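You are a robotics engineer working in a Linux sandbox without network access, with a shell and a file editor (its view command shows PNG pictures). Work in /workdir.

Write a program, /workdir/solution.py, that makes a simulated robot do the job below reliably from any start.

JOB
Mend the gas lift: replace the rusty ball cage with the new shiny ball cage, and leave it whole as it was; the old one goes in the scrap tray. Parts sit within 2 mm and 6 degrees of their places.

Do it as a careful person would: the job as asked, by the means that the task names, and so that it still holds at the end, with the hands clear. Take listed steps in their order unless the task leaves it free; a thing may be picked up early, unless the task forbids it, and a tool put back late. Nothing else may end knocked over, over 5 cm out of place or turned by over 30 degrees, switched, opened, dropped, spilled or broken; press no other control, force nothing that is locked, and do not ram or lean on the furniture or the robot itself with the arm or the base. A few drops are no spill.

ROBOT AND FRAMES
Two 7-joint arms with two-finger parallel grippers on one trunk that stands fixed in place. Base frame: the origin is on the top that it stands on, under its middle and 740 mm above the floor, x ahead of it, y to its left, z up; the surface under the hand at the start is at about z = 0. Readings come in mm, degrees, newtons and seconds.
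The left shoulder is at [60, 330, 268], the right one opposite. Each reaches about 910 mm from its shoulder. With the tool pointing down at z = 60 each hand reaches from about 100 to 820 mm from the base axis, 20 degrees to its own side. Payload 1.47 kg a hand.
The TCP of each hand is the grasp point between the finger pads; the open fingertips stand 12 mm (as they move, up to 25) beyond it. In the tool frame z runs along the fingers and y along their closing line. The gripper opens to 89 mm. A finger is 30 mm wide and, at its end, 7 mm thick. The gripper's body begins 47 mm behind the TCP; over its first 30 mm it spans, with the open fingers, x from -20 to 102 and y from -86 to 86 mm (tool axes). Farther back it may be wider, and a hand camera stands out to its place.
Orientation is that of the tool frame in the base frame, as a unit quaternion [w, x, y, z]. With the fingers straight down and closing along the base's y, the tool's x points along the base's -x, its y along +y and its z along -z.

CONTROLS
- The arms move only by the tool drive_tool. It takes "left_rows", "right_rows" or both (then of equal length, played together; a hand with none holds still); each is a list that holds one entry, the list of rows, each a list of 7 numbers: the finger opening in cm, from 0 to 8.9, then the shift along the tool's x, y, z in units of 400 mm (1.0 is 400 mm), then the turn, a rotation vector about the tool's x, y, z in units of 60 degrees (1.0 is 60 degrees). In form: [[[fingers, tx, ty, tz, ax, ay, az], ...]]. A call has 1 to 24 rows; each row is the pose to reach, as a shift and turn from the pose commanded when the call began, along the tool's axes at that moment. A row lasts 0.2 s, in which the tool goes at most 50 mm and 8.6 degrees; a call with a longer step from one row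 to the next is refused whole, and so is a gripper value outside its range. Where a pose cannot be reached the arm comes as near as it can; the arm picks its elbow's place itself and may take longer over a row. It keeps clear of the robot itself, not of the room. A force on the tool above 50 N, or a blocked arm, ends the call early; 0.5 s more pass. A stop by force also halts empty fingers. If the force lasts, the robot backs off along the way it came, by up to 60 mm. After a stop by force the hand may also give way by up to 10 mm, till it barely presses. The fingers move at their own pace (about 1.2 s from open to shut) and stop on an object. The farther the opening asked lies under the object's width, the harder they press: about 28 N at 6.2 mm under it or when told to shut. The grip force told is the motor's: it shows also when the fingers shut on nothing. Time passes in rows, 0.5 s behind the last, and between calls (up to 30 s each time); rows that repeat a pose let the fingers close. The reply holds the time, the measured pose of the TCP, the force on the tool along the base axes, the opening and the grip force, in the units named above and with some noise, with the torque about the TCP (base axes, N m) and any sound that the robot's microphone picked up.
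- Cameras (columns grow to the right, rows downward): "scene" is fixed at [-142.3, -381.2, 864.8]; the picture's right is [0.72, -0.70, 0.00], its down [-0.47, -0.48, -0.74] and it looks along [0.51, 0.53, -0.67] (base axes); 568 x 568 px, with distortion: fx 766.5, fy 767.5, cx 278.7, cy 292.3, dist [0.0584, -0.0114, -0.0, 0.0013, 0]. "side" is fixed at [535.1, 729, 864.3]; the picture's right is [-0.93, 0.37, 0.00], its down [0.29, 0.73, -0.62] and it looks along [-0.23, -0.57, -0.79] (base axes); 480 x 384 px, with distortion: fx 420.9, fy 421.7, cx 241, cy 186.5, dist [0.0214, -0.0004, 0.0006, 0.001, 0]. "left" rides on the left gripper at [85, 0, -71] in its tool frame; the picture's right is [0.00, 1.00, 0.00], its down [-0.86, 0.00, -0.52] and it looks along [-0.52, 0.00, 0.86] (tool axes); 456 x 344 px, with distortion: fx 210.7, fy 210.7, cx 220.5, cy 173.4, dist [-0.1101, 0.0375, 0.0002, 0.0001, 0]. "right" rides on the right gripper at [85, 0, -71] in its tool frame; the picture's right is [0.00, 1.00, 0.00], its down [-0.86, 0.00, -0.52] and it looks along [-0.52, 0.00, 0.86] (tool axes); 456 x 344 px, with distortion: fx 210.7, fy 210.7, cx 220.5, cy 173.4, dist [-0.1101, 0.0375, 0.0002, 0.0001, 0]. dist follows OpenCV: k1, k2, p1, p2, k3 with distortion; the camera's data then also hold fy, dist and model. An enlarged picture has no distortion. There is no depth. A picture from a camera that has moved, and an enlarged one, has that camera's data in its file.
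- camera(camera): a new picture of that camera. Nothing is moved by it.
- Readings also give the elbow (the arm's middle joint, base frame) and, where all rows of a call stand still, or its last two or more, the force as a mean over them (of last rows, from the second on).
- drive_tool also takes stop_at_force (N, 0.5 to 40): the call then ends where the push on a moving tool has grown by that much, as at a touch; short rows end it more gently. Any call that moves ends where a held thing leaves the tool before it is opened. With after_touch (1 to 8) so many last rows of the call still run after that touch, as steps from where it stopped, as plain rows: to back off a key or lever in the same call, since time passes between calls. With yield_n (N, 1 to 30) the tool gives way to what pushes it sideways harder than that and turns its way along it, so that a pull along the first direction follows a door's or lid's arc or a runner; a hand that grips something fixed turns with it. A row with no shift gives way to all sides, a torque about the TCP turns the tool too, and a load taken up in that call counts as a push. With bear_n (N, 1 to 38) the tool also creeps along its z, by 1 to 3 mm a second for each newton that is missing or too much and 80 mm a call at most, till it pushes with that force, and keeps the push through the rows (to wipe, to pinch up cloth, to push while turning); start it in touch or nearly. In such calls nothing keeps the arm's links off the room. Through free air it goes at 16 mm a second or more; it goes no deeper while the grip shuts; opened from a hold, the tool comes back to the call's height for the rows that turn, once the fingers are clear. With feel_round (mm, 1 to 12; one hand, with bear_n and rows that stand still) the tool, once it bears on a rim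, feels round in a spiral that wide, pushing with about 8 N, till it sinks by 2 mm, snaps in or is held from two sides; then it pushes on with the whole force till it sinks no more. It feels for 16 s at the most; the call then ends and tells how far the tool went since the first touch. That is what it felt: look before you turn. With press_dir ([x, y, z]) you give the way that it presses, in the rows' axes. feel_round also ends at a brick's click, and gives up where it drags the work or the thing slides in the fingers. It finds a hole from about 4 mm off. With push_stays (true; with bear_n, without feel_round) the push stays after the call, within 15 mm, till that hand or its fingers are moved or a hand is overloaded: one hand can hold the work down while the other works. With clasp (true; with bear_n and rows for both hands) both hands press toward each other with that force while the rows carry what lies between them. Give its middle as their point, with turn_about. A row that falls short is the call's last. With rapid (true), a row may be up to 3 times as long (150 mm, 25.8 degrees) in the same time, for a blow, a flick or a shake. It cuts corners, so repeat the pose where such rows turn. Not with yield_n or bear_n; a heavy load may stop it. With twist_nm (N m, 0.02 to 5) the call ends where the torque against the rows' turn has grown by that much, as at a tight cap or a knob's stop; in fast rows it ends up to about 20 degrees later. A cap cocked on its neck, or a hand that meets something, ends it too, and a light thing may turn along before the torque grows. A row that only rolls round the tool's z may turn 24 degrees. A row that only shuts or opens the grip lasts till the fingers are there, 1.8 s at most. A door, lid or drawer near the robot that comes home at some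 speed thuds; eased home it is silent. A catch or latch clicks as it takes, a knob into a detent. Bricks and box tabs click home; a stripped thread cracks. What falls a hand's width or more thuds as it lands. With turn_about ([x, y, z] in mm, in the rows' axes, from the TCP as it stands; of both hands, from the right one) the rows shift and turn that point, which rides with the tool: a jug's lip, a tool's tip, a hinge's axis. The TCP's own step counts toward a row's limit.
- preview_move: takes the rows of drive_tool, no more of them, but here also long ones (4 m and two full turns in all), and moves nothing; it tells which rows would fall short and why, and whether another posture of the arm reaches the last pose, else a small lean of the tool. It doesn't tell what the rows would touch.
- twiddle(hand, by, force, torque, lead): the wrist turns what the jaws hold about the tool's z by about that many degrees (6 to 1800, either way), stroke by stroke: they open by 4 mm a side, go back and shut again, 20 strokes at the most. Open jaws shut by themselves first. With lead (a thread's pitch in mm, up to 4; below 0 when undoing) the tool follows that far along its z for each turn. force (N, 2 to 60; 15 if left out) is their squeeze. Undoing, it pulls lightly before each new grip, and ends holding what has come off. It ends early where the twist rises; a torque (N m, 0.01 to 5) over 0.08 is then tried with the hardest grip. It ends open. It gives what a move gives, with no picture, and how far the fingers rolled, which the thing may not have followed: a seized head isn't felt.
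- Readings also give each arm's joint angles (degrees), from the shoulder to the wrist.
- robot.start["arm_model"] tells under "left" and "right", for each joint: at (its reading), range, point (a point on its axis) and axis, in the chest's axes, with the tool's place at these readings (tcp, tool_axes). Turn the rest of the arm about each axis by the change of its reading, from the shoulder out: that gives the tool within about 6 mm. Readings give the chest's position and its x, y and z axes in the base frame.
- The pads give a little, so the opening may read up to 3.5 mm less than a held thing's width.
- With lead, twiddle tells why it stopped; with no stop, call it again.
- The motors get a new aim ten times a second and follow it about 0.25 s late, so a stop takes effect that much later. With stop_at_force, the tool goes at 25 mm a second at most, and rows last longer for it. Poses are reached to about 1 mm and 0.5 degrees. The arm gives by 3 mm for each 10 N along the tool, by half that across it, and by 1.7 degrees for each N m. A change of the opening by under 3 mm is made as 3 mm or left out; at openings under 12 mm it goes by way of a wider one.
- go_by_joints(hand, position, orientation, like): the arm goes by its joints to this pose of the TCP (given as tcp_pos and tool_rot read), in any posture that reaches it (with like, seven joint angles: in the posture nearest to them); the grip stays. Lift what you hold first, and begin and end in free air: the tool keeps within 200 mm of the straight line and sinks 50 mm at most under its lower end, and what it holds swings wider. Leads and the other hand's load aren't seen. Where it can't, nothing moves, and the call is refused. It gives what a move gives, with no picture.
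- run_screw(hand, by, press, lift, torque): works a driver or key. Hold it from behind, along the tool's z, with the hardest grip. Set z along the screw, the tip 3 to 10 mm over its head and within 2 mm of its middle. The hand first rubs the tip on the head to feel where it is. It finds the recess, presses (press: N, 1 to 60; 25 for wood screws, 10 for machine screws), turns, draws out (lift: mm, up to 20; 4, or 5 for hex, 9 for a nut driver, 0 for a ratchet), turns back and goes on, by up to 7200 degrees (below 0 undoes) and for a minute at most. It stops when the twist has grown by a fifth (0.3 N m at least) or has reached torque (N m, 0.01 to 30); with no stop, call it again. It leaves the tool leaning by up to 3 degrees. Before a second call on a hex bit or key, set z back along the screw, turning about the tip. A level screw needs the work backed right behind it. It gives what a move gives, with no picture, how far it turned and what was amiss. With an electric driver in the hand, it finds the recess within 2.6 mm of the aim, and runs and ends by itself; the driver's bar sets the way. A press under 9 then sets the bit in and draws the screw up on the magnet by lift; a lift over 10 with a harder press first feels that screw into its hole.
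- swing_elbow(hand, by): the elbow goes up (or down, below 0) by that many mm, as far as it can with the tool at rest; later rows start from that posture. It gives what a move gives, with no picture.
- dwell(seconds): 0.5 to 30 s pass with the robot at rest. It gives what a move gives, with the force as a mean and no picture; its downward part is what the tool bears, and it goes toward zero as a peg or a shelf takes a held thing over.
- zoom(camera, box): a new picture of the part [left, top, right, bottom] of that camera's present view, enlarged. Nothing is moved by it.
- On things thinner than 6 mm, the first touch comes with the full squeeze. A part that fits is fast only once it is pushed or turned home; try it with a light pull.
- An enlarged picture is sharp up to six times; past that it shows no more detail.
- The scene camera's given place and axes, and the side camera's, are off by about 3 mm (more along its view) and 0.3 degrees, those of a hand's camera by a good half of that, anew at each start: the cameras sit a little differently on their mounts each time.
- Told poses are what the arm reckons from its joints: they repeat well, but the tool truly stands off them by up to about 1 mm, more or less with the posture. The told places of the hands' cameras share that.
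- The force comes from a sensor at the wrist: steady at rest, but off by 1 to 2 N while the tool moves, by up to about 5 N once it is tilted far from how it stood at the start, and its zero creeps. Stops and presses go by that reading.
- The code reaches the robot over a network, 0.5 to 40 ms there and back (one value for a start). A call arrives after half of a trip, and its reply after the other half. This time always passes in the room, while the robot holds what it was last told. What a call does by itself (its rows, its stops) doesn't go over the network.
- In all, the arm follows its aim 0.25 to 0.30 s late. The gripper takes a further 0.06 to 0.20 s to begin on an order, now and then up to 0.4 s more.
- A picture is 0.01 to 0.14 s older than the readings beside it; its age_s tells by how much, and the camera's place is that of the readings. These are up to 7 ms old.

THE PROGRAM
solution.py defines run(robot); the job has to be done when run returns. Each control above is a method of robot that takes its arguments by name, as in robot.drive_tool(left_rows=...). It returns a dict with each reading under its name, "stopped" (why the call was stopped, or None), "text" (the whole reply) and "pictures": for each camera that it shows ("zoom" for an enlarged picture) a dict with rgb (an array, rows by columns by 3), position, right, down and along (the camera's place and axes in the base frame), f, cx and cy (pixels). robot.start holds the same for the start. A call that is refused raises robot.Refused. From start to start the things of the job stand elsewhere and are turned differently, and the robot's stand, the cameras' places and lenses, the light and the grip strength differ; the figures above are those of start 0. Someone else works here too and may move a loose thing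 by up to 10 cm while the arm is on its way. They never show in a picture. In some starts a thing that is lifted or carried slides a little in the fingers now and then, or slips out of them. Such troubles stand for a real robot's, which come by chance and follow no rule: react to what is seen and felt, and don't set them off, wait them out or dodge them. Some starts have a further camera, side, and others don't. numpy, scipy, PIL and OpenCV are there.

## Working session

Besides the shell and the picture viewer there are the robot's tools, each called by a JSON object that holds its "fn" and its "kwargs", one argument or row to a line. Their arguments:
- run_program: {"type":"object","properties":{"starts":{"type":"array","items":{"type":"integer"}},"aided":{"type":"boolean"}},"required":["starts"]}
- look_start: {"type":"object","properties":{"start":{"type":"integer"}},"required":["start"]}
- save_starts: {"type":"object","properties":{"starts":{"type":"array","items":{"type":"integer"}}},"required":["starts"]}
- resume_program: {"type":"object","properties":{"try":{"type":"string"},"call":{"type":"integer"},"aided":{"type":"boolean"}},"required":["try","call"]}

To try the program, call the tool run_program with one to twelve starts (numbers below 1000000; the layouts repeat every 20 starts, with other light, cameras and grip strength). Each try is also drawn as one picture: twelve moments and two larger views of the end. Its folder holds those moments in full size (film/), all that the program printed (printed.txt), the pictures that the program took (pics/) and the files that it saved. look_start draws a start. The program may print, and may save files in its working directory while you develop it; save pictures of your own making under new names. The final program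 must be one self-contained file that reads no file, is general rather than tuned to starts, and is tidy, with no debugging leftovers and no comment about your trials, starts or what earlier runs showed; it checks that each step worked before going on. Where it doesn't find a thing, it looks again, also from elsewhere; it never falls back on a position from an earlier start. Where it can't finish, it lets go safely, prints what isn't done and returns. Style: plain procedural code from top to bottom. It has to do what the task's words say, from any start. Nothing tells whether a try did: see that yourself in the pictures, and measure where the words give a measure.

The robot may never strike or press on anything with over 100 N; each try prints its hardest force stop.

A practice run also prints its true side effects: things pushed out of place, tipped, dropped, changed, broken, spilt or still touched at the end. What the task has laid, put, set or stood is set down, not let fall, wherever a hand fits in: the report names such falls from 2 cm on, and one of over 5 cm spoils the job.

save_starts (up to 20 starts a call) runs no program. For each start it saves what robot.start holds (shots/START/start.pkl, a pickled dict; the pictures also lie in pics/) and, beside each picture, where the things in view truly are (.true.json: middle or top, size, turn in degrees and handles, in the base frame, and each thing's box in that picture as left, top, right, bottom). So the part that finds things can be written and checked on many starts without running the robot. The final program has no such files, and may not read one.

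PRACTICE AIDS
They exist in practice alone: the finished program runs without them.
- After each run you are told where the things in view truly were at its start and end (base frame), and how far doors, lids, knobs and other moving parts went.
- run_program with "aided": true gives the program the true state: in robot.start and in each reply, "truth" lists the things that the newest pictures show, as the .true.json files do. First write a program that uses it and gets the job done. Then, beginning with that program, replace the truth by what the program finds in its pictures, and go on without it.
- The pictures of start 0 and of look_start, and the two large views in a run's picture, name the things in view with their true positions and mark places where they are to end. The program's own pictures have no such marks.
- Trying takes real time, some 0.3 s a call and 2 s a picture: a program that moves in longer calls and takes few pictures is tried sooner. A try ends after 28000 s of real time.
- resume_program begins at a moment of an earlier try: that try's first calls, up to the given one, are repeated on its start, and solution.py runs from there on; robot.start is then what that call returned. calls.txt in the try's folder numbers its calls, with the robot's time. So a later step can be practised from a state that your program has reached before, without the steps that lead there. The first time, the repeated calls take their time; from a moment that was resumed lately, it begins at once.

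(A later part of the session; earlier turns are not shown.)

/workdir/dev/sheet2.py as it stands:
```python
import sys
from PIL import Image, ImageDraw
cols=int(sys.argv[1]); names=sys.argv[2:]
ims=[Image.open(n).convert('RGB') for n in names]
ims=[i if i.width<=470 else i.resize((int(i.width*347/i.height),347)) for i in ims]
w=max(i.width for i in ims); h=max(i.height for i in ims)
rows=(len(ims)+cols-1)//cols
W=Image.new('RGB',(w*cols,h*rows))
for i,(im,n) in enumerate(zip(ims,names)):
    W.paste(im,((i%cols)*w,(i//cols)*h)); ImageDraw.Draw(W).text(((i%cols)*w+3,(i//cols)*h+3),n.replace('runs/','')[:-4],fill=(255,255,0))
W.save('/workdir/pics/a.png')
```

```bash
cd /workdir; cat src/30_job.py
```

```text
# ---------------------------------------------------------------- finding parts

def yaws_near(yaw):
    return sorted(np.arange(yaw % 15 - 180, 180, 15), key=lambda trial: abs((trial - yaw + 180) % 360 - 180))


def grip_opening(part, axis):
    return 2 * part.radius + (16 if span_of(part, axis) else 6 if part is WASHER else 10)


def grip_point(part, place):
    """Where the TCP goes to take an upright part from above."""
    depth = st.cage_depth if part in (RUSTY, SHINY) and on_rod(place) else part.depth
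    return place + (fingertip(2 * part.radius) - depth) * UP


def leaning_grips(part, place, axis):
    """Slanted poses round a tall part; for a fallen one, those first that let the hand stand it up."""
    heading = np.degrees(np.arctan2(axis[1], axis[0]))
    if abs(axis[2]) > 0.9:
        turns = [down(yaw, pitch) for pitch in (-30, 55, 0) for yaw in yaws_near(-90)]
    else:
        turns = [down(heading, 50), down(heading + 180, -30), down(heading), down(heading + 180)]
    poses = []
    for rot in turns:
        point = place - axis * min(part.height / 2, 28) - 8 * rot[:, 2]
        lowest = (point + hand_points(2 * part.radius) @ rot.T)[:, 2].min()
        poses.append((point + max(0, body_points(part, place, axis)[:, 2].min() + 1 - lowest) * UP, rot))
    return poses


def room_for(part, place, axis):
    """The map without a part, and with what it lies on no higher than its underside."""
    height = heights(without=(part, CAP) if part.height < 10 else (part,))
    body = body_points(part, place, axis)
    middle, bottom = body.mean(0), body[:, 2].min()
    if height[cell_of(middle)] > bottom + 4:
        under = (norm(GRID - middle[:2], axis=-1) < 45) & (height == height[cell_of(middle)])
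        height[under] = bottom
    return height


def grip_pose(part, place, axis, yaw):
    """The pose, near a yaw, in which the hand fits round a part; None if there is none."""
    if on_rod(place):
        return grip_point(part, place), down(st.yaw)
    poses = [(grip_point(part, place) + aside * down(trial)[:, 0], down(trial))
             for aside in (0, 8, -8) for trial in yaws_near(yaw) if axis[2] > 0.9]
    if part.height > 10:
        poses += leaning_grips(part, place, axis)
    return best_pose(poses, grip_opening(part, axis), room_for(part, place, axis))


def hover(part, place, axis, reach):
    """Look at a place from close by, with the hand turned as it would be to grip there."""
    span = span_of(part, axis)
    middle = place - axis * span / 2
    if not st.held:
        st.opening = grip_opening(part, axis)
    grip = grip_pose(part, place, axis, st.yaw)
    facing = np.degrees(np.arctan2(-axis[1], -axis[0])) if span else st.yaw
    turns = [down(yaw_of(grip[1]))] if grip else [down(yaw) for yaw in yaws_near(facing)]
    point = middle + (45 + 3 * reach + 0.7 * span + 12 * bool(st.held)) * UP
    height, points = ndimage.maximum_filter(heights(), 3), carried_points()
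    poses = [(point + span / 2 * rot[:, 0], rot) for rot in turns]
    poses = [(at + max(0, overlaps(height, at + points @ rot.T).max() + 8) * UP, rot) for at, rot in poses]
    pose = poses[0] if grip else best_pose(sorted(poses, key=lambda one: one[0][2]), st.opening, height)
    if pose is None:
        return None
    fly(*pose)
    return look(middle, 2 * part.radius + span + 3 * reach + 10)


def inspect(part, place, axis=UP, reach=5):
    """Measure a part that should be near a place; None if it is not there."""
    for _ in range(3):
        pic = hover(part, place, axis, reach)
        if pic is None:
            return None
        ground = np.r_[(place - axis * part.height / 2)[:2], body_points(part, place, axis)[:, 2].min()]
        found = recognise(pic, part, ground, reach, (0,) if reach <= 5 else (-12, -6, 0, 6, 12))
        if not found.good:
            return None
        if reach <= 5 and norm(found.place - place) < 4:
            break
        place, axis, reach = found.place, found.axis, 5
    return found


def sightings(pic, before, part):
    """What looks like the part in a picture from above, the best match first."""
    size = max(part.radius, part.height / 2)
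    plane = level(min(part.height / 2, part.radius))
    new = changes(pic, before, plane)
    score = ring_share(new, 0, size) - ring_share(new, size + 6, size + 14)
    score *= 1 + ring_share(shows(pic, plane, part.colour), 0, size)
    for other in PARTS:
        if other.place is not None:
            score[norm(GRID - other.place[:2], axis=-1) < 10] = 0
    fits = []
    for ground in peaks(score * (st.fixed < 120), 0.15, st.table, 15 + size):
        zoomed = look(ground + plane[0, 0, 2] * UP, 2.5 * size + 50)
        found = recognise(zoomed, part, ground, 10 + size / 4, (0, 15, 30))
        taken = any(other.place is not None and norm((other.place - found.place)[:2]) < 10 for other in PARTS)
        if not taken and (found.good or (part.height < 10 and found.sharp > 0.75)):
            fits.append(found)
            if found.good and found.sharp > 0.85:
                break
    return sorted(fits, key=lambda found: -found.sharp - found.good)


def search(part):
    """Look the whole table over for a part."""
    for pic, before in surveys():
        for guess in sightings(pic, before, part):
            found = inspect(part, guess.place, guess.axis, 15)
            if found:
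                return found
    st.robot.camera(camera='scene')  # DEV
    raise Failed(f"the {part.name} was not found within reach")


def locate(part):
    """Find a part: where it was left, else near there, else anywhere on the table."""
    place, part.place, found = part.place, None, None
    try:
        if place is not None:
            found = inspect(part, place, part.axis) or inspect(part, place, part.axis, 15)
        found = found or search(part)
        place, part.axis = found.place, found.axis
    finally:
        part.place = place


def lies_at(part, place):
    """See whether a part is upright at a place."""
    found = inspect(part, place)
    log('   PUT', part.name, place, found and found.place)  # DEV
    part.place, part.axis = (found.place, found.axis) if found else (place, UP)
    return bool(found) and found.axis[2] > 0.9 and abs(found.place[2] - place[2]) < 2.5


# ---------------------------------------------------------------- holding parts

def held_place():
    tcp, rot = tool_pose()
    return tcp + rot @ st.hang


def standing_pitch():
    """The hand's pitch at which the held part would be upright."""
    return np.degrees(np.arctan2(st.hang_axis[0], -st.hang_axis[2]))


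def check_hold():
    """Measure how the part sits in the fingers; False if it is not made out."""
    part, (tcp, rot) = st.held, tool_pose()
    guess, axis = held_place(), rot @ st.hang_axis
    pic = look(guess - axis * part.height / 4, 2 * part.radius + 25 + 0.7 * part.height)
    found = fit(pic, part, guess, 5, [axis], (-5, 0, 5), [rot[:, 1]])
    if found.sharp < 0.7 or norm(found.place - guess) > 4:
        leaning = [Rotation.from_rotvec(rot[:, 1] * tilt, degrees=True).apply(axis)
                   for tilt in (0, -6, 6, -12, 12, -20, 20)]
        fits = [fit(pic, part, guess + sunk * rot[:, 2], 12, leaning, (0,), [rot[:, 1]])
                for sunk in np.arange(-6, part.depth + 1, 6)]
        fits = [one for one in fits if abs((one.place - tcp) @ rot[:, 1]) < 3]
        found = max([found] + fits, key=lambda one: one.sharp + one.good)
    if found.good:
        log('   hang', part.name, st.hang, '->', rot.T @ (found.place - tcp), 'axis', rot.T @ found.axis)  # DEV
        st.hang, st.hang_axis = rot.T @ (found.place - tcp), rot.T @ found.axis
        if not st.bias[1]:
            st.bias[1], st.hang[1] = -st.hang[1], 0
            st.lift = st.lift + st.bias[1] * rot[:, 1]
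    return found.good


def let_go():
    """Open the fingers and draw the hand straight up."""
    part, width = st.held, st.reading["right_finger_gap"]
    if part:
        part.fell, place = not holds(part), held_place()
        part.place = seat(part) if on_rod(place) else None if part.fell else place
        part.axis, part.spin = UP, part.spin + yaw_of(st.rot)
    st.held = None
    set_fingers(min(width + 10, 89))
    move_z(st.aim[2] + 40, step=20)


def drag_clear(part):
    """Draw a part out of a tight place with the tips of the shut fingers."""
    body, height = body_points(part, part.place, part.axis), room_for(part, part.place, part.axis)
    top = np.r_[body.mean(0)[:2], body[:, 2].max()]
    away = top[:2] - GRID
    distance = norm(away, axis=-1)
    crowd = np.clip(height - body[:, 2].min() - 3, 0, 100) * (distance < 130) / (distance + 15) ** 4
    way = np.r_[np.tensordot(crowd, away, 2) + 1e-6 * ((350, -50) - top[:2]), 0]
    way /= norm(way)
    poses = [(top + shift * way - down(yaw, pitch) @ (-15 * np.sign(pitch), 0, fingertip(0)), down(yaw, pitch))
             for pitch in (0, 25, -25, 45) for shift in (0, 7) for yaw in yaws_near(st.yaw)]
    pose = best_pose(poses, 0, height)
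    if pose is None:
        raise Failed(f"the hand cannot get at the {part.name}")
    point, rot = pose
    st.opening = 0
    fly(point + 35 * UP, rot)
    if lower(point[2] - 8, soft=12) and st.aim[2] < point[2] + part.radius / 2:
        move_z(st.aim[2] - 1.2)
        move(st.aim + 30 * way, step=5, stop_at_force=14)
        part.place = part.place + (st.aim - point) * (1, 1, 0)
    move_z(st.aim[2] + 30)


def grip(part):
    """Shut the fingers on the part under the hand."""
    pose = grip_pose(part, part.place, part.axis, yaw_of(st.rot))
    if pose is None:
        drag_clear(part)
        raise Again(f"the {part.name} lay in a tight place")
    point, rot = pose
    depth = part.place[2] + fingertip(2 * part.radius) - point[2] if part.axis[2] > 0.9 else 2 * part.radius
    set_fingers(grip_opening(part, part.axis))
    fly(point + (depth + 6 if on_rod(point) else max(depth + 6, 32)) * UP, rot)
    if not lower(point[2]):
        trim(point, (1, 1, 0.45))
    elif tool_pose()[0][2] > point[2] + (depth - 1 if part.height < 10 else 5):
        move_z(st.aim[2] + 30)
        if not on_rod(point):
            drag_clear(part)
        raise Again(f"the fingers met something above the {part.name}")
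    elif part.height < 4:
        move_z(st.aim[2] - 1)
    set_fingers(0)
    if not holds(part):
        if part in (RUSTY, SHINY) and on_rod(point):
            st.cage_depth += 0.7 if st.reading["right_finger_gap"] < 2 * part.radius else -0.7
        raise Again(f"the fingers missed the {part.name}")
    tcp, rot = tool_pose()
    st.held, st.hang, st.hang_axis = part, rot.T @ (part.place - tcp), rot.T @ part.axis
    part.place = None
    part.spin -= yaw_of(rot)


def take(part):
    """Grip a part and lift it clear, alone."""
    grip(part)
    start, from_rod = st.aim[2], on_rod(st.aim)
    stuck = move_z(start + 24, step=5, stop_at_force=35 if part is CAP else 15)
    below = RUSTY if part is RACE else LOWER_RACE
    if not stuck and from_rod and part in (RACE, RUSTY) and below.place is not None and on_rod(below.place):
        stuck = fit(look(below.place, 45), below, below.place, 2).sharp < 0.5
    if stuck:
        move_z(start + 1, step=5)
        let_go()
        raise Again(f"the {part.name} did not come free")
    if from_rod:
        move_z(st.aim[2] + max(0, st.lift[2] + ROD_TIP + 25 + part.height - held_place()[2]), step=15)
    check_hold()


# ---------------------------------------------------------------- putting parts

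def resting_point(ground, rot):
    """Where the TCP is when the held part, or a finger beside it, meets a surface at a point."""
    middle = rot @ (st.hang - st.hang_axis * st.held.height / 2)
    return ground - np.r_[middle[:2], (carried_points() @ rot.T)[:, 2].min()]


def release_pitch(part):
    """The hand's pitch in which the part will stand when let go, or at least lie flat."""
    stand = standing_pitch()
    lowest, slack = (-45, 10) if part is TUBE else (-32, 22)
    if abs(stand) < 3:
        return 0.0
    if not lowest - slack < stand < 55 + slack:
        stand -= 90 * np.sign(stand)
    return np.clip(stand, lowest, 55)


def set_down(part, ground):
    """Put the held part on the surface at a point, by touch; where its top should be then."""
    place, pitch = ground + part.height * UP, release_pitch(part)
    yaw = -90 if abs(pitch) > 15 or abs(standing_pitch()) > 15 else -part.spin if part is TUBE else st.yaw
    poses = [(resting_point(ground, down(trial, pitch)), down(trial, pitch)) for trial in yaws_near(yaw)]
    pose = best_pose(poses, grip_opening(part, UP), room_for(part, place, UP))
    if pose is None:
        raise Again(f"the hand does not fit where the {part.name} is to go")
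    fly(pose[0] + 30 * UP, pose[1])
    check_hold()
    rot = down(yaw_of(pose[1]), release_pitch(part))
    point = resting_point(ground, rot)
    move(point + 12 * UP, rot, stop_at_force=8)
    if not lower(point[2] - 8, soft=13):
        raise Again(f"the {part.name} found nothing to stand on")
    let_go()
    return place


def parking_spot(part):
    """Bare table near the lift where a part is in nobody's way; spots tried before come late."""
    height = heights()
    room = ndimage.distance_transform_edt(height == 0) * CELL
    good = room > part.radius + 22 + span_of(part, -st.hang_axis) / 2
    good &= (GRID[..., 0] > 150) & (GRID[..., 1] < 230)
    good &= (norm(GRID - SHOULDER, axis=-1) > 290) & (norm(GRID - SHOULDER * (1, -1), axis=-1) > 220)
    spots = GRID[::5, ::5][good[::5, ::5]]
    cost = norm(spots - st.lift[:2], axis=1)
    for other in [st.lift, st.tray.middle] + [p.place for p in PARTS if p.place is not None]:
        cost += 5000 * np.maximum(0, 1 - norm((spots - other[:2]) / ((150, 115) if part is TUBE else 90), axis=1))
    for tried in st.spots:
        cost += 100 * (norm(spots - tried, axis=1) < 30)
    poses = [(grip_point(part, np.r_[spot, part.height]), down(st.yaw)) for spot in spots[np.argsort(cost)]]
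    pose = best_pose(poses, 2 * part.radius + 10, ndimage.maximum_filter(height, 9))
    if pose is None:
        raise Failed(f"there is no room for the {part.name}")
    st.spots.append(pose[0][:2])
    return np.r_[pose[0][:2], st.table]


def park(part):
    """Set the held part aside; a thin one is easier to take up again from the top of the cap."""
    if part.height < 4 and CAP.place is not None and not on_rod(CAP.place) and lies_at(CAP, CAP.place):
        return set_down(part, CAP.place)
    return set_down(part, parking_spot(part))


def tray_spot(part):
    """A point on the tray's floor where the hand has room, and the hand's turn there."""
    for aside in ((0, 0), (0, 15), (0, -15), (30, 0), (-30, 0)):
        spot = np.r_[st.tray.middle, st.table + 4] + turn("z", st.tray.yaw)[:, :2] @ aside
        pose = grip_pose(part, spot + part.height * UP, UP, st.yaw)
        if pose:
            return spot, pose[1]
    raise Failed("the hand does not get into the scrap tray")


def scrap(part):
    """Lay the held part in the tray, after a look at where the tray is now."""
    for _ in range(4):
        spot, rot = tray_spot(part)
        fly(spot + 150 * UP, rot)
        tray = find_tray(look()) or next(filter(None, (find_tray(pic) for pic, _ in surveys())), None)
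        if not tray:
            raise Failed("the scrap tray is gone")
        moved, st.tray = norm(tray.middle - st.tray.middle), tray
        if moved < 15:
            break
    return set_down(part, tray_spot(part)[0])


def washer_offset():
    """How far the washer lies off the middle of the held tube; inf if it is not seen lying flat."""
    top = held_place() + WASHER.seat * UP
    washer = fit(look(top, 75), WASHER, top, 12, level_known=True)
    log('   washer off', washer.place - top, 'spin', TUBE.spin + st.yaw)  # DEV
    return norm(washer.place - top) if washer.good else np.inf


def start_tube(goal):
    """Slide the tube on until the rod shows in the washer; a washer that is in its way is set aside."""
    if abs((TUBE.spin + st.yaw + 180) % 360 - 180) > 5:
        raise Again("the tube is turned")
    above, offset = st.aim[2], washer_offset()
    if offset == np.inf or offset < 1.4 and (not slide_on(TUBE, goal + 14) or washer_offset() < 2):
        return
    move_z(above + 20, step=5)
    TUBE.place = park(TUBE)
    WASHER.place = TUBE.place + WASHER.seat * UP
    attempt(bring, WASHER, park)
    raise Again("the washer had shifted on the tube")


def slide_on(part, goal):
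    """Go down the rod with the held part; True if it gets to its seat or the fingers rest below it."""
    ledge = seat(TUBE if part is WASHER else LOWER_RACE)[2]
    rest = goal if part is TUBE else max(goal, ledge + fingertip(2 * part.radius))
    for stall in range(5):
        if not lower(goal - 2, force=6, soft=8) or st.aim[2] < rest + 2:
            return True
        if stall == 2:
            if st.aim[2] > goal + 38:
                break
            drive([np.zeros(6)] * 3, bear_n=8, feel_round=3)
    return False


def push_home():
    """Press the cap until it snaps on."""
    for _ in range(10):
        if "snap" in st.heard or st.reading["right_contact_force"][2] > 28:
            break
        move_z(st.aim[2] - 2, step=1)
    move_z(tool_pose()[0][2], step=3)
    if "snap" not in st.heard:
        raise Again("the cap did not snap on")


def thread(part):
    """Bring the held part down over the rod to its seat."""
    rot, st.heard = down(st.yaw), ""
    entry = st.lift + (ROD_TIP + part.height) * UP
    for _ in range(3):
        fly(entry + 22 * UP - rot @ st.hang, rot)
        if not check_hold() or abs(standing_pitch()) > 3:
            raise Again(f"the {part.name} sits askew in the fingers")
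        point, goal = entry + 3 * UP - rot @ st.hang, (seat(part) - rot @ st.hang)[2]
        move(point, rot)
        trim(point, (0.7, 0.7, 2))
        if part is TUBE:
            start_tube(goal)
        if slide_on(part, goal):
            if part is CAP:
                push_home()
            let_go()
            return seat(part)
    raise Again(f"the {part.name} does not go on the rod")


# ---------------------------------------------------------------- the job

def attempt(step, *args):
    """Make a step, and make it anew, with an empty hand, when something goes amiss."""
    for _ in range(14):
        try:
            if st.held:
                part = st.held
                lies_at(part, park(part))
            return step(*args)
        except Again as trouble:
            print(f"Once more: {trouble}.")
            log('AGAIN', trouble)  # DEV
            if not (st.held and holds(st.held)):
                let_go()
    raise Failed("it went amiss too often")


def prepare():
    """Learn the lie of the table, and make sure of the new cage before anything comes off."""
    go_by_joints("left", LEFT_REST, down(60), [-15, -15, -5, 100, 0, 95, -140])
    go_by_joints("right", [300, -100, 370], down(0, 25), [35, -15, 0, 105, 0, 110, -145])
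    explore()
    measure_lift()
    locate(SHINY)


def bring(part, put):
    """Take a part from wherever it is, put it, and see that it is there."""
    locate(part)
    take(part)
    if abs(standing_pitch()) > 15:
        raise Again(f"the {part.name} has to be stood up first")
    if not lies_at(part, put(part)):
        raise Again(f"the {part.name} is not where it was put")


def mount(part):
    """See that a part is in its seat, and bring it there if it is not."""
    expected = not part.fell and (part.place is None or on_rod(part.place))
    if not (expected and lies_at(part, seat(part))):
        bring(part, thread)


def finish():
    """See that the rusty cage is still in the tray, and take the hand away."""
    if not lies_at(RUSTY, RUSTY.place):
        bring(RUSTY, scrap)
    survey(st.views[0][0])


def give_up():
    """Leave nothing in the hand, and let nothing fall."""
    try:
        if st.held:
            park(st.held)
    except (Failed, Again, st.robot.Refused):
        st.held = None
        lower(fingertip(0), force=5)
    let_go()


STEPS = [
    ("finding the parts", prepare),
    ("taking off the cap", bring, CAP, park),
    ("taking off the tube", bring, TUBE, park),
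    ("taking off the upper race", bring, RACE, park),
    ("scrapping the rusty cage", bring, RUSTY, scrap),
    *((f"seating the {part.name}", mount, part) for part in (LOWER_RACE, SHINY, RACE, TUBE, WASHER, CAP)),
    ("the last look", finish),
]


def run(robot):
    st.robot, st.reading = robot, robot.start
    st.aim, st.rot = tool_pose()
    lens = robot.start["pictures"]["right"]
    st.lens = dict(lens, position=st.rot.T @ (lens["position"] - st.aim))
    st.lens.update({axis: st.rot.T @ lens[axis] for axis in ("right", "down", "along")})
    st.opening, st.held, st.heard, st.spots, st.cage_depth = 89.0, None, "", [], 3.8
    st.bias, st.balance = np.zeros(3), np.ones(3)
    st.lift, st.tray, st.far, st.fixed = None, None, 500.0, np.full(GRID.shape[:2], 270.0)
    for part in PARTS:
        part.place, part.axis, part.spin, part.fell = None, UP, 0.0, False
    for n, (_, step, *args) in enumerate(STEPS):
        try:
            attempt(step, *args)
        except (Failed, robot.Refused) as trouble:
            print(f"Stopped: {trouble}. Not done: {', '.join(words for words, *_ in STEPS[n:])}.")
            log('FAILED', trouble)  # DEV
            give_up()
            return
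    print("Done.")
```

```bash
cd /workdir; ls runs | tail -15; cat dev/lg.sh; cat dev/inj.py; cat dev/hooks.py; cat dev/ed.py
```

```text
032_start81
032_start82
032_start83
033_start84
033_start85
033_start86
033_start87
033_start88
033_start89
033_start90
033_start91
033_start92
033_start93
033_start94
033_start95
#!/bin/bash
# lg.sh RUN [pattern]
grep -E "${2:-.}" /workdir/runs/$1/log.txt | sed 's/mend>//; s/bring>//; s/ J=\[[^]]*\]//; s/>drive//; s/stopped in row [0-9]* (right hand): //; s/the force on the tool changed.*/force/; s/axis=\[0. 0. 1.\] //' | cut -c1-${3:-170}

# fault injection: open the fingers in the k-th flight leg of a chosen carry
CHOICES = [('cap', 1), ('tube', 1), ('upper race', 1), ('rusty cage', 1), ('shiny cage', 1), ('upper race', 2), ('tube', 2), ('cap', 2)]
PICK = [0, 2, 3, 4, 5, 7]
_drive, _take = drive, take
INJ = SimpleNamespace(rng=None, target=None, count={}, legs=0, done=False)
def take(part):
    if INJ.rng is None:
        INJ.rng = np.random.default_rng(int(st.robot.start['pictures']['right']['rgb'].sum()))
        pick = PICK or range(8)
        INJ.target = CHOICES[pick[INJ.rng.integers(len(pick))]]
        INJ.where = INJ.rng.uniform(10, 280)
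        log('INJECT plan', INJ.target, INJ.where)
    INJ.armed = False
    _take(part)
    INJ.count[part.name] = INJ.count.get(part.name, 0) + 1
    INJ.armed = (part.name, INJ.count[part.name]) == INJ.target and not INJ.done
    INJ.path = 0
def drive(steps, **how):
    if st.held and getattr(INJ, 'armed', False) and not INJ.done and not how:
        d = [norm(s[:3]) * 400 for s in steps]
        if INJ.path + d[-1] > INJ.where:
            k = next(i for i in range(len(d)) if INJ.path + d[i] > INJ.where)
            part, st.held = st.held, None
            _drive(steps[:k + 1])
            log('INJECT drop', part.name, tool_pose()[0])
            INJ.done = True
            st.opening = 2 * part.radius + 8; _drive([np.zeros(6)])
            st.held, st.opening = part, 0
            return _drive([np.zeros(6)])
        INJ.path += d[-1]
    return _drive(steps, **how)

# ---------------------------------------------------------------- dev hooks
import pickle as _pk, traceback as _tb, time as _time
from PIL import Image as _Im
np.set_printoptions(precision=2, suppress=True, linewidth=220)
_LOG = open('log.txt', 'w')
_N = [0]
def log(*a):
    print(*a, file=_LOG, flush=True)
def _stack():
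    return '>'.join(f.name for f in _tb.extract_stack() if f.filename.endswith('solution.py') and not f.name.startswith('_') and f.name not in ('run', 'call', 'move', 'look', '<module>', '<lambda>', '<listcomp>'))
class _Proxy:
    def __init__(s, r): s._r = r; s.start = r.start; s.Refused = r.Refused; s.last = r.start; s.n = 0
    def __getattr__(s, name):
        fn = getattr(s._r, name)
        def call(**kw):
            try: r = fn(**kw)
            except s._r.Refused as e:
                log('REFUSED', name, str(e)[:300]); raise
            s.n += 1
            if 'right_tcp_pos' in r: s.last = r
            if name in ('camera', 'zoom'):
                _N[0] += 1
                p = r['pictures']['zoom' if name == 'zoom' else kw['camera']]
                nm = f'p{_N[0]:03d}'
                _Im.fromarray(p['rgb']).save(nm + '.png')
                _pk.dump({'pic': {k: v for k, v in p.items() if k != 'rgb'}, 'truth': r.get('truth'), 'bias': getattr(st, 'bias', None), 'last': {k: v for k, v in s.last.items() if k not in ('pictures', 'arm_model')}}, open(nm + '.pkl', 'wb'))
                log(f'#{s.n}   pic {nm} {_stack()}')
            elif name == 'preview_move':
                if 'every row is in reach' not in r['text']: log(f'#{s.n}   preview', r['text'][:200].replace('\n', ' '))
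            else:
                h = kw.get('hand') or ('left' if 'left_rows' in kw else 'right')
                w, x, y, z = r[h + '_tool_rot']
                e = Rotation.from_matrix(Rotation.from_quat([x, y, z, w]).as_matrix() @ np.diag([-1., 1, -1])).as_euler('ZYX', degrees=True)
                extra = ' | '.join(l[:160] for l in r['text'].split('\n') if l.strip() and not l.startswith(('left', 'right', 'chest', 'clock', 'head', 'stopped in')))
                log(f"#{s.n} [{r['clock']:.1f}] {_stack()} {h[0]} p={r[h+'_tcp_pos']} ypr={e.round(1)} F={r[h+'_contact_force']} g={r[h+'_finger_gap']}/{r[h+'_gripper_force']} J={np.round(r[h+'_joint angles']).astype(int)}" + (f" STOP {r['stopped'][:90]}" if r['stopped'] else '') + (' >> ' + extra if extra else ''))
            return r
        return call
_run = run
def run(robot):
    try: _run(_Proxy(robot))
    except Exception:
        log(_tb.format_exc()); print(_tb.format_exc()[-600:])
_M = [0]
def note(pic, part, guess, place, axis, sharp, coloured):
    log(f'   FIT p{_N[0]:03d} {part.name} guess={guess} got={place} axis={axis} sharp={sharp:.2f} col={coloured:.2f}')
    im = np.ascontiguousarray(pic['rgb']).copy()
    pts = project(pic, place + outline(part, pic['position'] - place, axis)[0])
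    for u, v in pts[::2]: cv2.circle(im, (int(round(u)), int(round(v))), 1, (0, 255, 255), -1)
    cv2.putText(im, f'{part.name} {sharp:.2f} {coloured:.2f}', (4, im.shape[0] - 6), 0, .5, (255, 255, 0), 1)
    _M[0] += 1
    _Im.fromarray(im).save(f'f{_N[0]:03d}.png')
    _pk.dump(dict(part=part.name, guess=guess, place=place, axis=axis, position=pic['position'], balance=st.balance), open(f'f{_N[0]:03d}.pkl', 'wb'))
def dump(name, a):
    _Im.fromarray(np.clip(np.sqrt(a / 270) * 255, 0, 255).astype(np.uint8)).save(name + '.png')
import re
C,S,J='/workdir/src/10_core.py','/workdir/src/20_see.py','/workdir/src/30_job.py'
def sub(path, old, new):
    s=open(path).read()
    assert s.count(old)==1, (path, s.count(old), old[:60])
    open(path,'w').write(s.replace(old,new))
def subfn(path, name, new):
    s=open(path).read()
    m=re.search(r'^def %s\(.*?(?=^\n\n(?:def |# ---|class |[A-Za-z])|\Z)'%name, s, re.S|re.M)
    assert m,(name)
    open(path,'w').write(s[:m.start()]+new.lstrip('\n')+s[m.end():])
```

```bash
cd /workdir; dev/lg.sh 033_start92 'FIT|INJECT|AGAIN|FAILED|preview|pic ' 200 | tail -70; cat runs/033_start92/printed.txt | tail
```

```text
#140   pic p029 attempt>park>set_down>check_hold
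   FIT p029 upper race guess=[268.94 110.57  52.9 ] got=[268.91 110.33  52.7 ] axis=[-0.02  0.    1.  ] sharp=0.92 col=0.94
#148   pic p030 attempt>lies_at>inspect>hover
   FIT p030 upper race guess=[269.33 110.25  19.53] got=[268.27 111.04  19.71] sharp=0.99 col=1.00
#152   pic p031 attempt>locate>inspect>hover
   FIT p031 rusty cage guess=[374.19  99.57 161.74] got=[373.99  99.57 162.24] sharp=0.84 col=0.83
#159   pic p032 attempt>take>take
   FIT p032 lower race guess=[374.19  99.57 156.84] got=[373.98  99.6  157.54] sharp=0.70 col=0.58
#161   pic p033 attempt>take>take>check_hold
   FIT p033 rusty cage guess=[374.29  98.97 218.74] got=[374.64  98.67 218.22] axis=[-0.01  0.    1.  ] sharp=0.91 col=1.00
AGAIN the rusty cage slipped out of the fingers
#169   pic p034 attempt>locate>search>surveys>survey
#170   pic p035 attempt>locate>search>sightings
   FIT p035 rusty cage guess=[396.   158.     4.44] got=[411.57 173.4  -10.55] sharp=0.24 col=0.00
   FIT p035 rusty cage guess=[397.07 158.     7.65] got=[396.13 146.47  37.73] axis=[0.23 0.46 0.86] sharp=0.26 col=0.00
#171   pic p036 attempt>locate>search>sightings
   FIT p036 rusty cage guess=[456.   236.     4.44] got=[458.02 231.38  -8.63] sharp=0.26 col=0.00
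   FIT p036 rusty cage guess=[457.07 236.     7.65] got=[447.39 225.89   9.47] axis=[-0.97 -0.02  0.24] sharp=0.42 col=0.00
#172   pic p037 attempt>locate>search>sightings
   FIT p037 rusty cage guess=[  16.   -300.      4.44] got=[  35.12 -279.69   19.45] sharp=0.50 col=0.00
   FIT p037 rusty cage guess=[  17.07 -300.      7.65] got=[  28.92 -284.4     7.08] axis=[-0.06  0.82  0.57] sharp=0.56 col=0.00
#173   pic p038 attempt>locate>search>sightings
   FIT p038 rusty cage guess=[440.   -46.     4.44] got=[440.82 -42.74   4.69] sharp=0.99 col=1.00
#177   pic p039 attempt>locate>search>inspect>hover
   FIT p039 rusty cage guess=[440.82 -42.74   4.69] got=[455.69 -47.56  12.76] sharp=0.16 col=0.00
   FIT p039 rusty cage guess=[441.88 -42.74   7.89] got=[451.91 -62.96  -2.44] axis=[-0.11 -0.48  0.87] sharp=0.33 col=0.00
#181   pic p040 attempt>locate>search>surveys>survey
#182   pic p041 attempt>locate>search>sightings
   FIT p041 rusty cage guess=[440.   -46.     4.44] got=[441.27 -43.27   5.83] sharp=0.98 col=1.00
#186   pic p042 attempt>locate>search>inspect>hover
   FIT p042 rusty cage guess=[441.27 -43.27   5.83] got=[450.93 -65.09  -5.94] sharp=0.18 col=0.00
   FIT p042 rusty cage guess=[442.34 -43.27   9.04] got=[452.75 -61.25  -2.86] axis=[-0.07 -0.51  0.85] sharp=0.35 col=0.00
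#190   pic p043 attempt>locate>search>surveys>survey
#191   pic p044 attempt>locate>search>sightings
   FIT p044 rusty cage guess=[438.   -44.     4.44] got=[440.74 -42.88   6.7 ] sharp=0.99 col=1.00
#195   pic p045 attempt>locate>search>inspect>hover
   FIT p045 rusty cage guess=[440.74 -42.88   6.7 ] got=[451.96 -64.1   -4.07] sharp=0.18 col=0.00
   FIT p045 rusty cage guess=[441.81 -42.88   9.9 ] got=[455.62 -64.    -0.41] axis=[-0.18 -0.54  0.82] sharp=0.35 col=0.00
#198   pic p046 attempt>locate>search>surveys>survey
#199   pic p047 attempt>locate>search>sightings
   FIT p047 rusty cage guess=[354.   254.     4.44] got=[359.16 224.42  34.89] sharp=0.44 col=0.00
   FIT p047 rusty cage guess=[355.07 254.     7.65] got=[360.35 237.94   7.32] axis=[-0.51 -0.83  0.22] sharp=0.48 col=0.00
#200   pic p048 attempt>locate>search>sightings
   FIT p048 rusty cage guess=[440.   -46.     4.44] got=[440.23 -44.39  11.27] sharp=0.99 col=1.00
#203   pic p049 attempt>locate>search>inspect>hover
   FIT p049 rusty cage guess=[440.23 -44.39  11.27] got=[452.12 -57.11 -16.59] sharp=0.11 col=0.00
   FIT p049 rusty cage guess=[441.29 -44.39  14.47] got=[423.29 -47.97   9.88] axis=[-0.45  0.81 -0.37] sharp=0.91 col=0.00
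#206   pic p050 attempt>locate>search>surveys>survey
#207   pic p051 attempt>locate>search>sightings
   FIT p051 rusty cage guess=[438.   -44.     4.44] got=[441.06 -42.46   3.88] sharp=0.96 col=1.00
#210   pic p052 attempt>locate>search>inspect>hover
   FIT p052 rusty cage guess=[441.06 -42.46   3.88] got=[454.79 -44.35  26.78] sharp=0.14 col=0.00
   FIT p052 rusty cage guess=[442.13 -42.46   7.09] got=[457.83 -52.62  12.9 ] axis=[-0.04  0.54  0.84] sharp=0.18 col=0.00
#213   pic p053 attempt>locate>search>surveys>survey
#214   pic p054 attempt>locate>search>sightings
   FIT p054 rusty cage guess=[272.    98.     4.44] got=[273.13  78.52  35.17] sharp=0.44 col=0.48
   FIT p054 rusty cage guess=[273.07  98.     7.65] got=[270.66 107.75   5.11] axis=[-0.19 -0.14  0.97] sharp=0.43 col=0.56
#215   pic p055 attempt>locate>search>sightings
   FIT p055 rusty cage guess=[266.   130.     4.44] got=[269.41  82.3   46.91] sharp=0.96 col=0.00
   FIT p055 rusty cage guess=[267.07 130.     7.65] got=[267.49 124.04   6.05] axis=[ 0.   -0.99  0.12] sharp=0.75 col=0.00
#216   pic p056 attempt>locate>search>sightings
   FIT p056 rusty cage guess=[438.   -46.     4.44] got=[441.14 -42.49   4.14] sharp=0.96 col=1.00
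#219   pic p057 attempt>locate>search>inspect>hover
   FIT p057 rusty cage guess=[441.14 -42.49   4.14] got=[432.01 -50.41  15.74] sharp=0.13 col=0.00
   FIT p057 rusty cage guess=[442.2  -42.49   7.34] got=[449.83 -52.1   19.2 ] axis=[-0.02 -0.51  0.86] sharp=0.36 col=0.00
#224   pic p058 attempt>locate>search>inspect>hover
   FIT p058 rusty cage guess=[269.41  82.3   46.91] got=[254.37 101.4   43.12] sharp=0.36 col=0.04
   FIT p058 rusty cage guess=[270.48  82.3   50.11] got=[246.01  99.52  64.17] axis=[0.45 0.   0.89] sharp=0.39 col=0.03
#225   pic p059 attempt>locate>search
FAILED the rusty cage was not found within reach
Once more: the cap slipped out of the fingers.
Once more: the rusty cage slipped out of the fingers.
Stopped: the rusty cage was not found within reach. Not done: scrapping the rusty cage, seating the lower race, seating the shiny cage, seating the upper race, seating the tube, seating the end washer, seating the cap, the last look.
```

```bash
cd /workdir; cd runs/033_start92; python /workdir/dev/sheet2.py 3 p037.png p038.png p039.png p034.png p049.png p059.png; cd /workdir; dev/lg.sh 033_start92 . 200 | sed -n '/^#173/,/^#178/p'
```

```text
#173   pic p038 attempt>locate>search>sightings
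   FIT p038 rusty cage guess=[440.   -46.     4.44] got=[440.82 -42.74   4.69] sharp=0.99 col=1.00
#175 [185.1] attempt>locate>search>inspect>hover>fly>drive r p=[440.7, -42.7, 147.3] ypr=[-97.4   0.    0. ] F=[0.2, -0.3, 0.2] g=33.2/0.0
#176 [186.4] attempt>locate>search>inspect>hover>fly>drive r p=[440.8, -43.0, 94.9] ypr=[-97.4   0.    0. ] F=[0.5, 0.1, 0.7] g=33.2/0.1
#177   pic p039 attempt>locate>search>inspect>hover
   FIT p039 rusty cage guess=[440.82 -42.74   4.69] got=[455.69 -47.56  12.76] sharp=0.16 col=0.00
   FIT p039 rusty cage guess=[441.88 -42.74   7.89] got=[451.91 -62.96  -2.44] axis=[-0.11 -0.48  0.87] sharp=0.33 col=0.00
#179 [190.8] attempt>locate>search>surveys>survey>fly>drive r p=[440.3, -43.0, 221.1] ypr=[-97.4   0.1   0.2] F=[0.4, 0.1, 0.2] g=88.9/0.1
#180 [194.2] attempt>locate>search>surveys>survey>fly>drive r p=[299.7, 129.8, 370.1] ypr=[-0.2 25.  -0.2] F=[0.1, -0.8, -0.1] g=88.9/0.0
#181   pic p040 attempt>locate>search>surveys>survey
#182   pic p041 attempt>locate>search>sightings
   FIT p041 rusty cage guess=[440.   -46.     4.44] got=[441.27 -43.27   5.83] sharp=0.98 col=1.00
#184 [198.3] attempt>locate>search>inspect>hover>fly>drive r p=[440.9, -43.1, 221.0] ypr=[-97.3  -0.2   0. ] F=[0.3, 0.0, 0.4] g=33.2/0.0
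#185 [200.0] attempt>locate>search>inspect>hover>fly>drive r p=[440.5, -43.3, 96.1] ypr=[-97.3  -0.2   0. ] F=[0.3, 0.0, 0.4] g=33.2/0.0
#186   pic p042 attempt>locate>search>inspect>hover
   FIT p042 rusty cage guess=[441.27 -43.27   5.83] got=[450.93 -65.09  -5.94] sharp=0.18 col=0.00
   FIT p042 rusty cage guess=[442.34 -43.27   9.04] got=[452.75 -61.25  -2.86] axis=[-0.07 -0.51  0.85] sharp=0.35 col=0.00
#188 [204.5] attempt>locate>search>surveys>survey>fly>drive r p=[440.7, -43.5, 219.0] ypr=[-97.7   0.    0.2] F=[0.3, 0.1, 0.3] g=88.9/0.0
#189 [207.8] attempt>locate>search>surveys>survey>fly>drive r p=[389.9, 39.6, 369.7] ypr=[-0.1 25.  -0.2] F=[-0.1, -0.1, -0.3] g=88.9/0.1
#190   pic p043 attempt>locate>search>surveys>survey
#191   pic p044 attempt>locate>search>sightings
   FIT p044 rusty cage guess=[438.   -44.     4.44] got=[440.74 -42.88   6.7 ] sharp=0.99 col=1.00
#193 [212.0] attempt>locate>search>inspect>hover>fly>drive r p=[439.9, -43.2, 218.6] ypr=[-97.5   0.1   0.2] F=[0.2, 0.1, 0.4] g=33.9/0.1
#194 [213.7] attempt>locate>search>inspect>hover>fly>drive r p=[440.2, -43.0, 96.5] ypr=[-97.5  -0.2   0. ] F=[0.3, 0.0, 0.4] g=33.9/0.1
#195   pic p045 attempt>locate>search>inspect>hover
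   FIT p045 rusty cage guess=[440.74 -42.88   6.7 ] got=[451.96 -64.1   -4.07] sharp=0.18 col=0.00
   FIT p045 rusty cage guess=[441.81 -42.88   9.9 ] got=[455.62 -64.    -0.41] axis=[-0.18 -0.54  0.82] sharp=0.35 col=0.00
#197 [220.1] attempt>locate>search>surveys>survey>fly>drive r p=[449.2, -130.1, 370.8] ypr=[ 0.  25.1  0. ] F=[0.0, -0.5, -0.4] g=88.9/0.1
#198   pic p046 attempt>locate>search>surveys>survey
#199   pic p047 attempt>locate>search>sightings
   FIT p047 rusty cage guess=[354.   254.     4.44] got=[359.16 224.42  34.89] sharp=0.44 col=0.00
   FIT p047 rusty cage guess=[355.07 254.     7.65] got=[360.35 237.94   7.32] axis=[-0.51 -0.83  0.22] sharp=0.48 col=0.00
#200   pic p048 attempt>locate>search>sightings
   FIT p048 rusty cage guess=[440.   -46.     4.44] got=[440.23 -44.39  11.27] sharp=0.99 col=1.00
#202 [225.3] attempt>locate>search>inspect>hover>fly>drive r p=[440.0, -44.3, 101.1] ypr=[-97.5   0.1   0.1] F=[0.2, 0.1, 0.2] g=33.9/0.1
#203   pic p049 attempt>locate>search>inspect>hover
   FIT p049 rusty cage guess=[440.23 -44.39  11.27] got=[452.12 -57.11 -16.59] sharp=0.11 col=0.00
   FIT p049 rusty cage guess=[441.29 -44.39  14.47] got=[423.29 -47.97   9.88] axis=[-0.45  0.81 -0.37] sharp=0.91 col=0.00
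#205 [231.3] attempt>locate>search>surveys>survey>fly>drive r p=[479.5, -319.9, 370.5] ypr=[-23.5  24.9   0.1] F=[0.0, -0.8, -1.0] g=88.9/0.1
#206   pic p050 attempt>locate>search>surveys>survey
#207   pic p051 attempt>locate>search>sightings
   FIT p051 rusty cage guess=[438.   -44.     4.44] got=[441.06 -42.46   3.88] sharp=0.96 col=1.00
#209 [235.6] attempt>locate>search>inspect>hover>fly>drive r p=[440.6, -42.4, 93.9] ypr=[-97.3  -0.3  -0.2] F=[0.2, -0.3, 0.3] g=33.9/0.0
#210   pic p052 attempt>locate>search>inspect>hover
   FIT p052 rusty cage guess=[441.06 -42.46   3.88] got=[454.79 -44.35  26.78] sharp=0.14 col=0.00
   FIT p052 rusty cage guess=[442.13 -42.46   7.09] got=[457.83 -52.62  12.9 ] axis=[-0.04  0.54  0.84] sharp=0.18 col=0.00
#212 [242.3] attempt>locate>search>surveys>survey>fly>drive r p=[329.0, -380.6, 370.3] ypr=[-35.7  24.9   0. ] F=[0.3, -0.8, -1.2] g=88.9/0.1
#213   pic p053 attempt>locate>search>surveys>survey
#214   pic p054 attempt>locate>search>sightings
   FIT p054 rusty cage guess=[272.    98.     4.44] got=[273.13  78.52  35.17] sharp=0.44 col=0.48
   FIT p054 rusty cage guess=[273.07  98.     7.65] got=[270.66 107.75   5.11] axis=[-0.19 -0.14  0.97] sharp=0.43 col=0.56
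#215   pic p055 attempt>locate>search>sightings
   FIT p055 rusty cage guess=[266.   130.     4.44] got=[269.41  82.3   46.91] sharp=0.96 col=0.00
   FIT p055 rusty cage guess=[267.07 130.     7.65] got=[267.49 124.04   6.05] axis=[ 0.   -0.99  0.12] sharp=0.75 col=0.00
#216   pic p056 attempt>locate>search>sightings
   FIT p056 rusty cage guess=[438.   -46.     4.44] got=[441.14 -42.49   4.14] sharp=0.96 col=1.00
#218 [248.7] attempt>locate>search>inspect>hover>fly>drive r p=[441.0, -42.7, 94.5] ypr=[-97.7   0.    0.2] F=[0.2, -0.1, 0.8] g=33.9/0.1
#219   pic p057 attempt>locate>search>inspect>hover
   FIT p057 rusty cage guess=[441.14 -42.49   4.14] got=[432.01 -50.41  15.74] sharp=0.13 col=0.00
   FIT p057 rusty cage guess=[442.2  -42.49   7.34] got=[449.83 -52.1   19.2 ] axis=[-0.02 -0.51  0.86] sharp=0.36 col=0.00
#221 [253.0] attempt>locate>search>inspect>hover>fly>drive r p=[441.0, -42.8, 193.1] ypr=[-97.5   0.    0.2] F=[0.3, -0.1, 0.3] g=33.9/0.0
#222 [256.2] attempt>locate>search>inspect>hover>fly>drive r p=[268.7, 82.5, 192.7] ypr=[-7.5 -0.1 -0.1] F=[0.3, -0.2, 0.4] g=33.9/0.0
#223 [257.3] attempt>locate>search>inspect>hover>fly>drive r p=[269.2, 82.0, 137.5] ypr=[-7.6 -0.1 -0.1] F=[0.3, -0.2, 0.5] g=33.9/0.0
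#224   pic p058 attempt>locate>search>inspect>hover
   FIT p058 rusty cage guess=[269.41  82.3   46.91] got=[254.37 101.4   43.12] sharp=0.36 col=0.04
   FIT p058 rusty cage guess=[270.48  82.3   50.11] got=[246.01  99.52  64.17] axis=[0.45 0.   0.89] sharp=0.39 col=0.03
#225   pic p059 attempt>locate>search
FAILED the rusty cage was not found within reach
#226 [261.4] give_up>let_go>set_fingers>drive r p=[269.1, 82.0, 137.3] ypr=[-7.6 -0.1 -0.1] F=[0.1, -0.2, 0.5] g=44.1/0.0
#227 [262.8] give_up>let_go>move_z>drive r p=[269.6, 82.4, 176.7] ypr=[-7.6 -0.1 -0.1] F=[0.2, -0.1, 0.4] g=44.1/0.1
```

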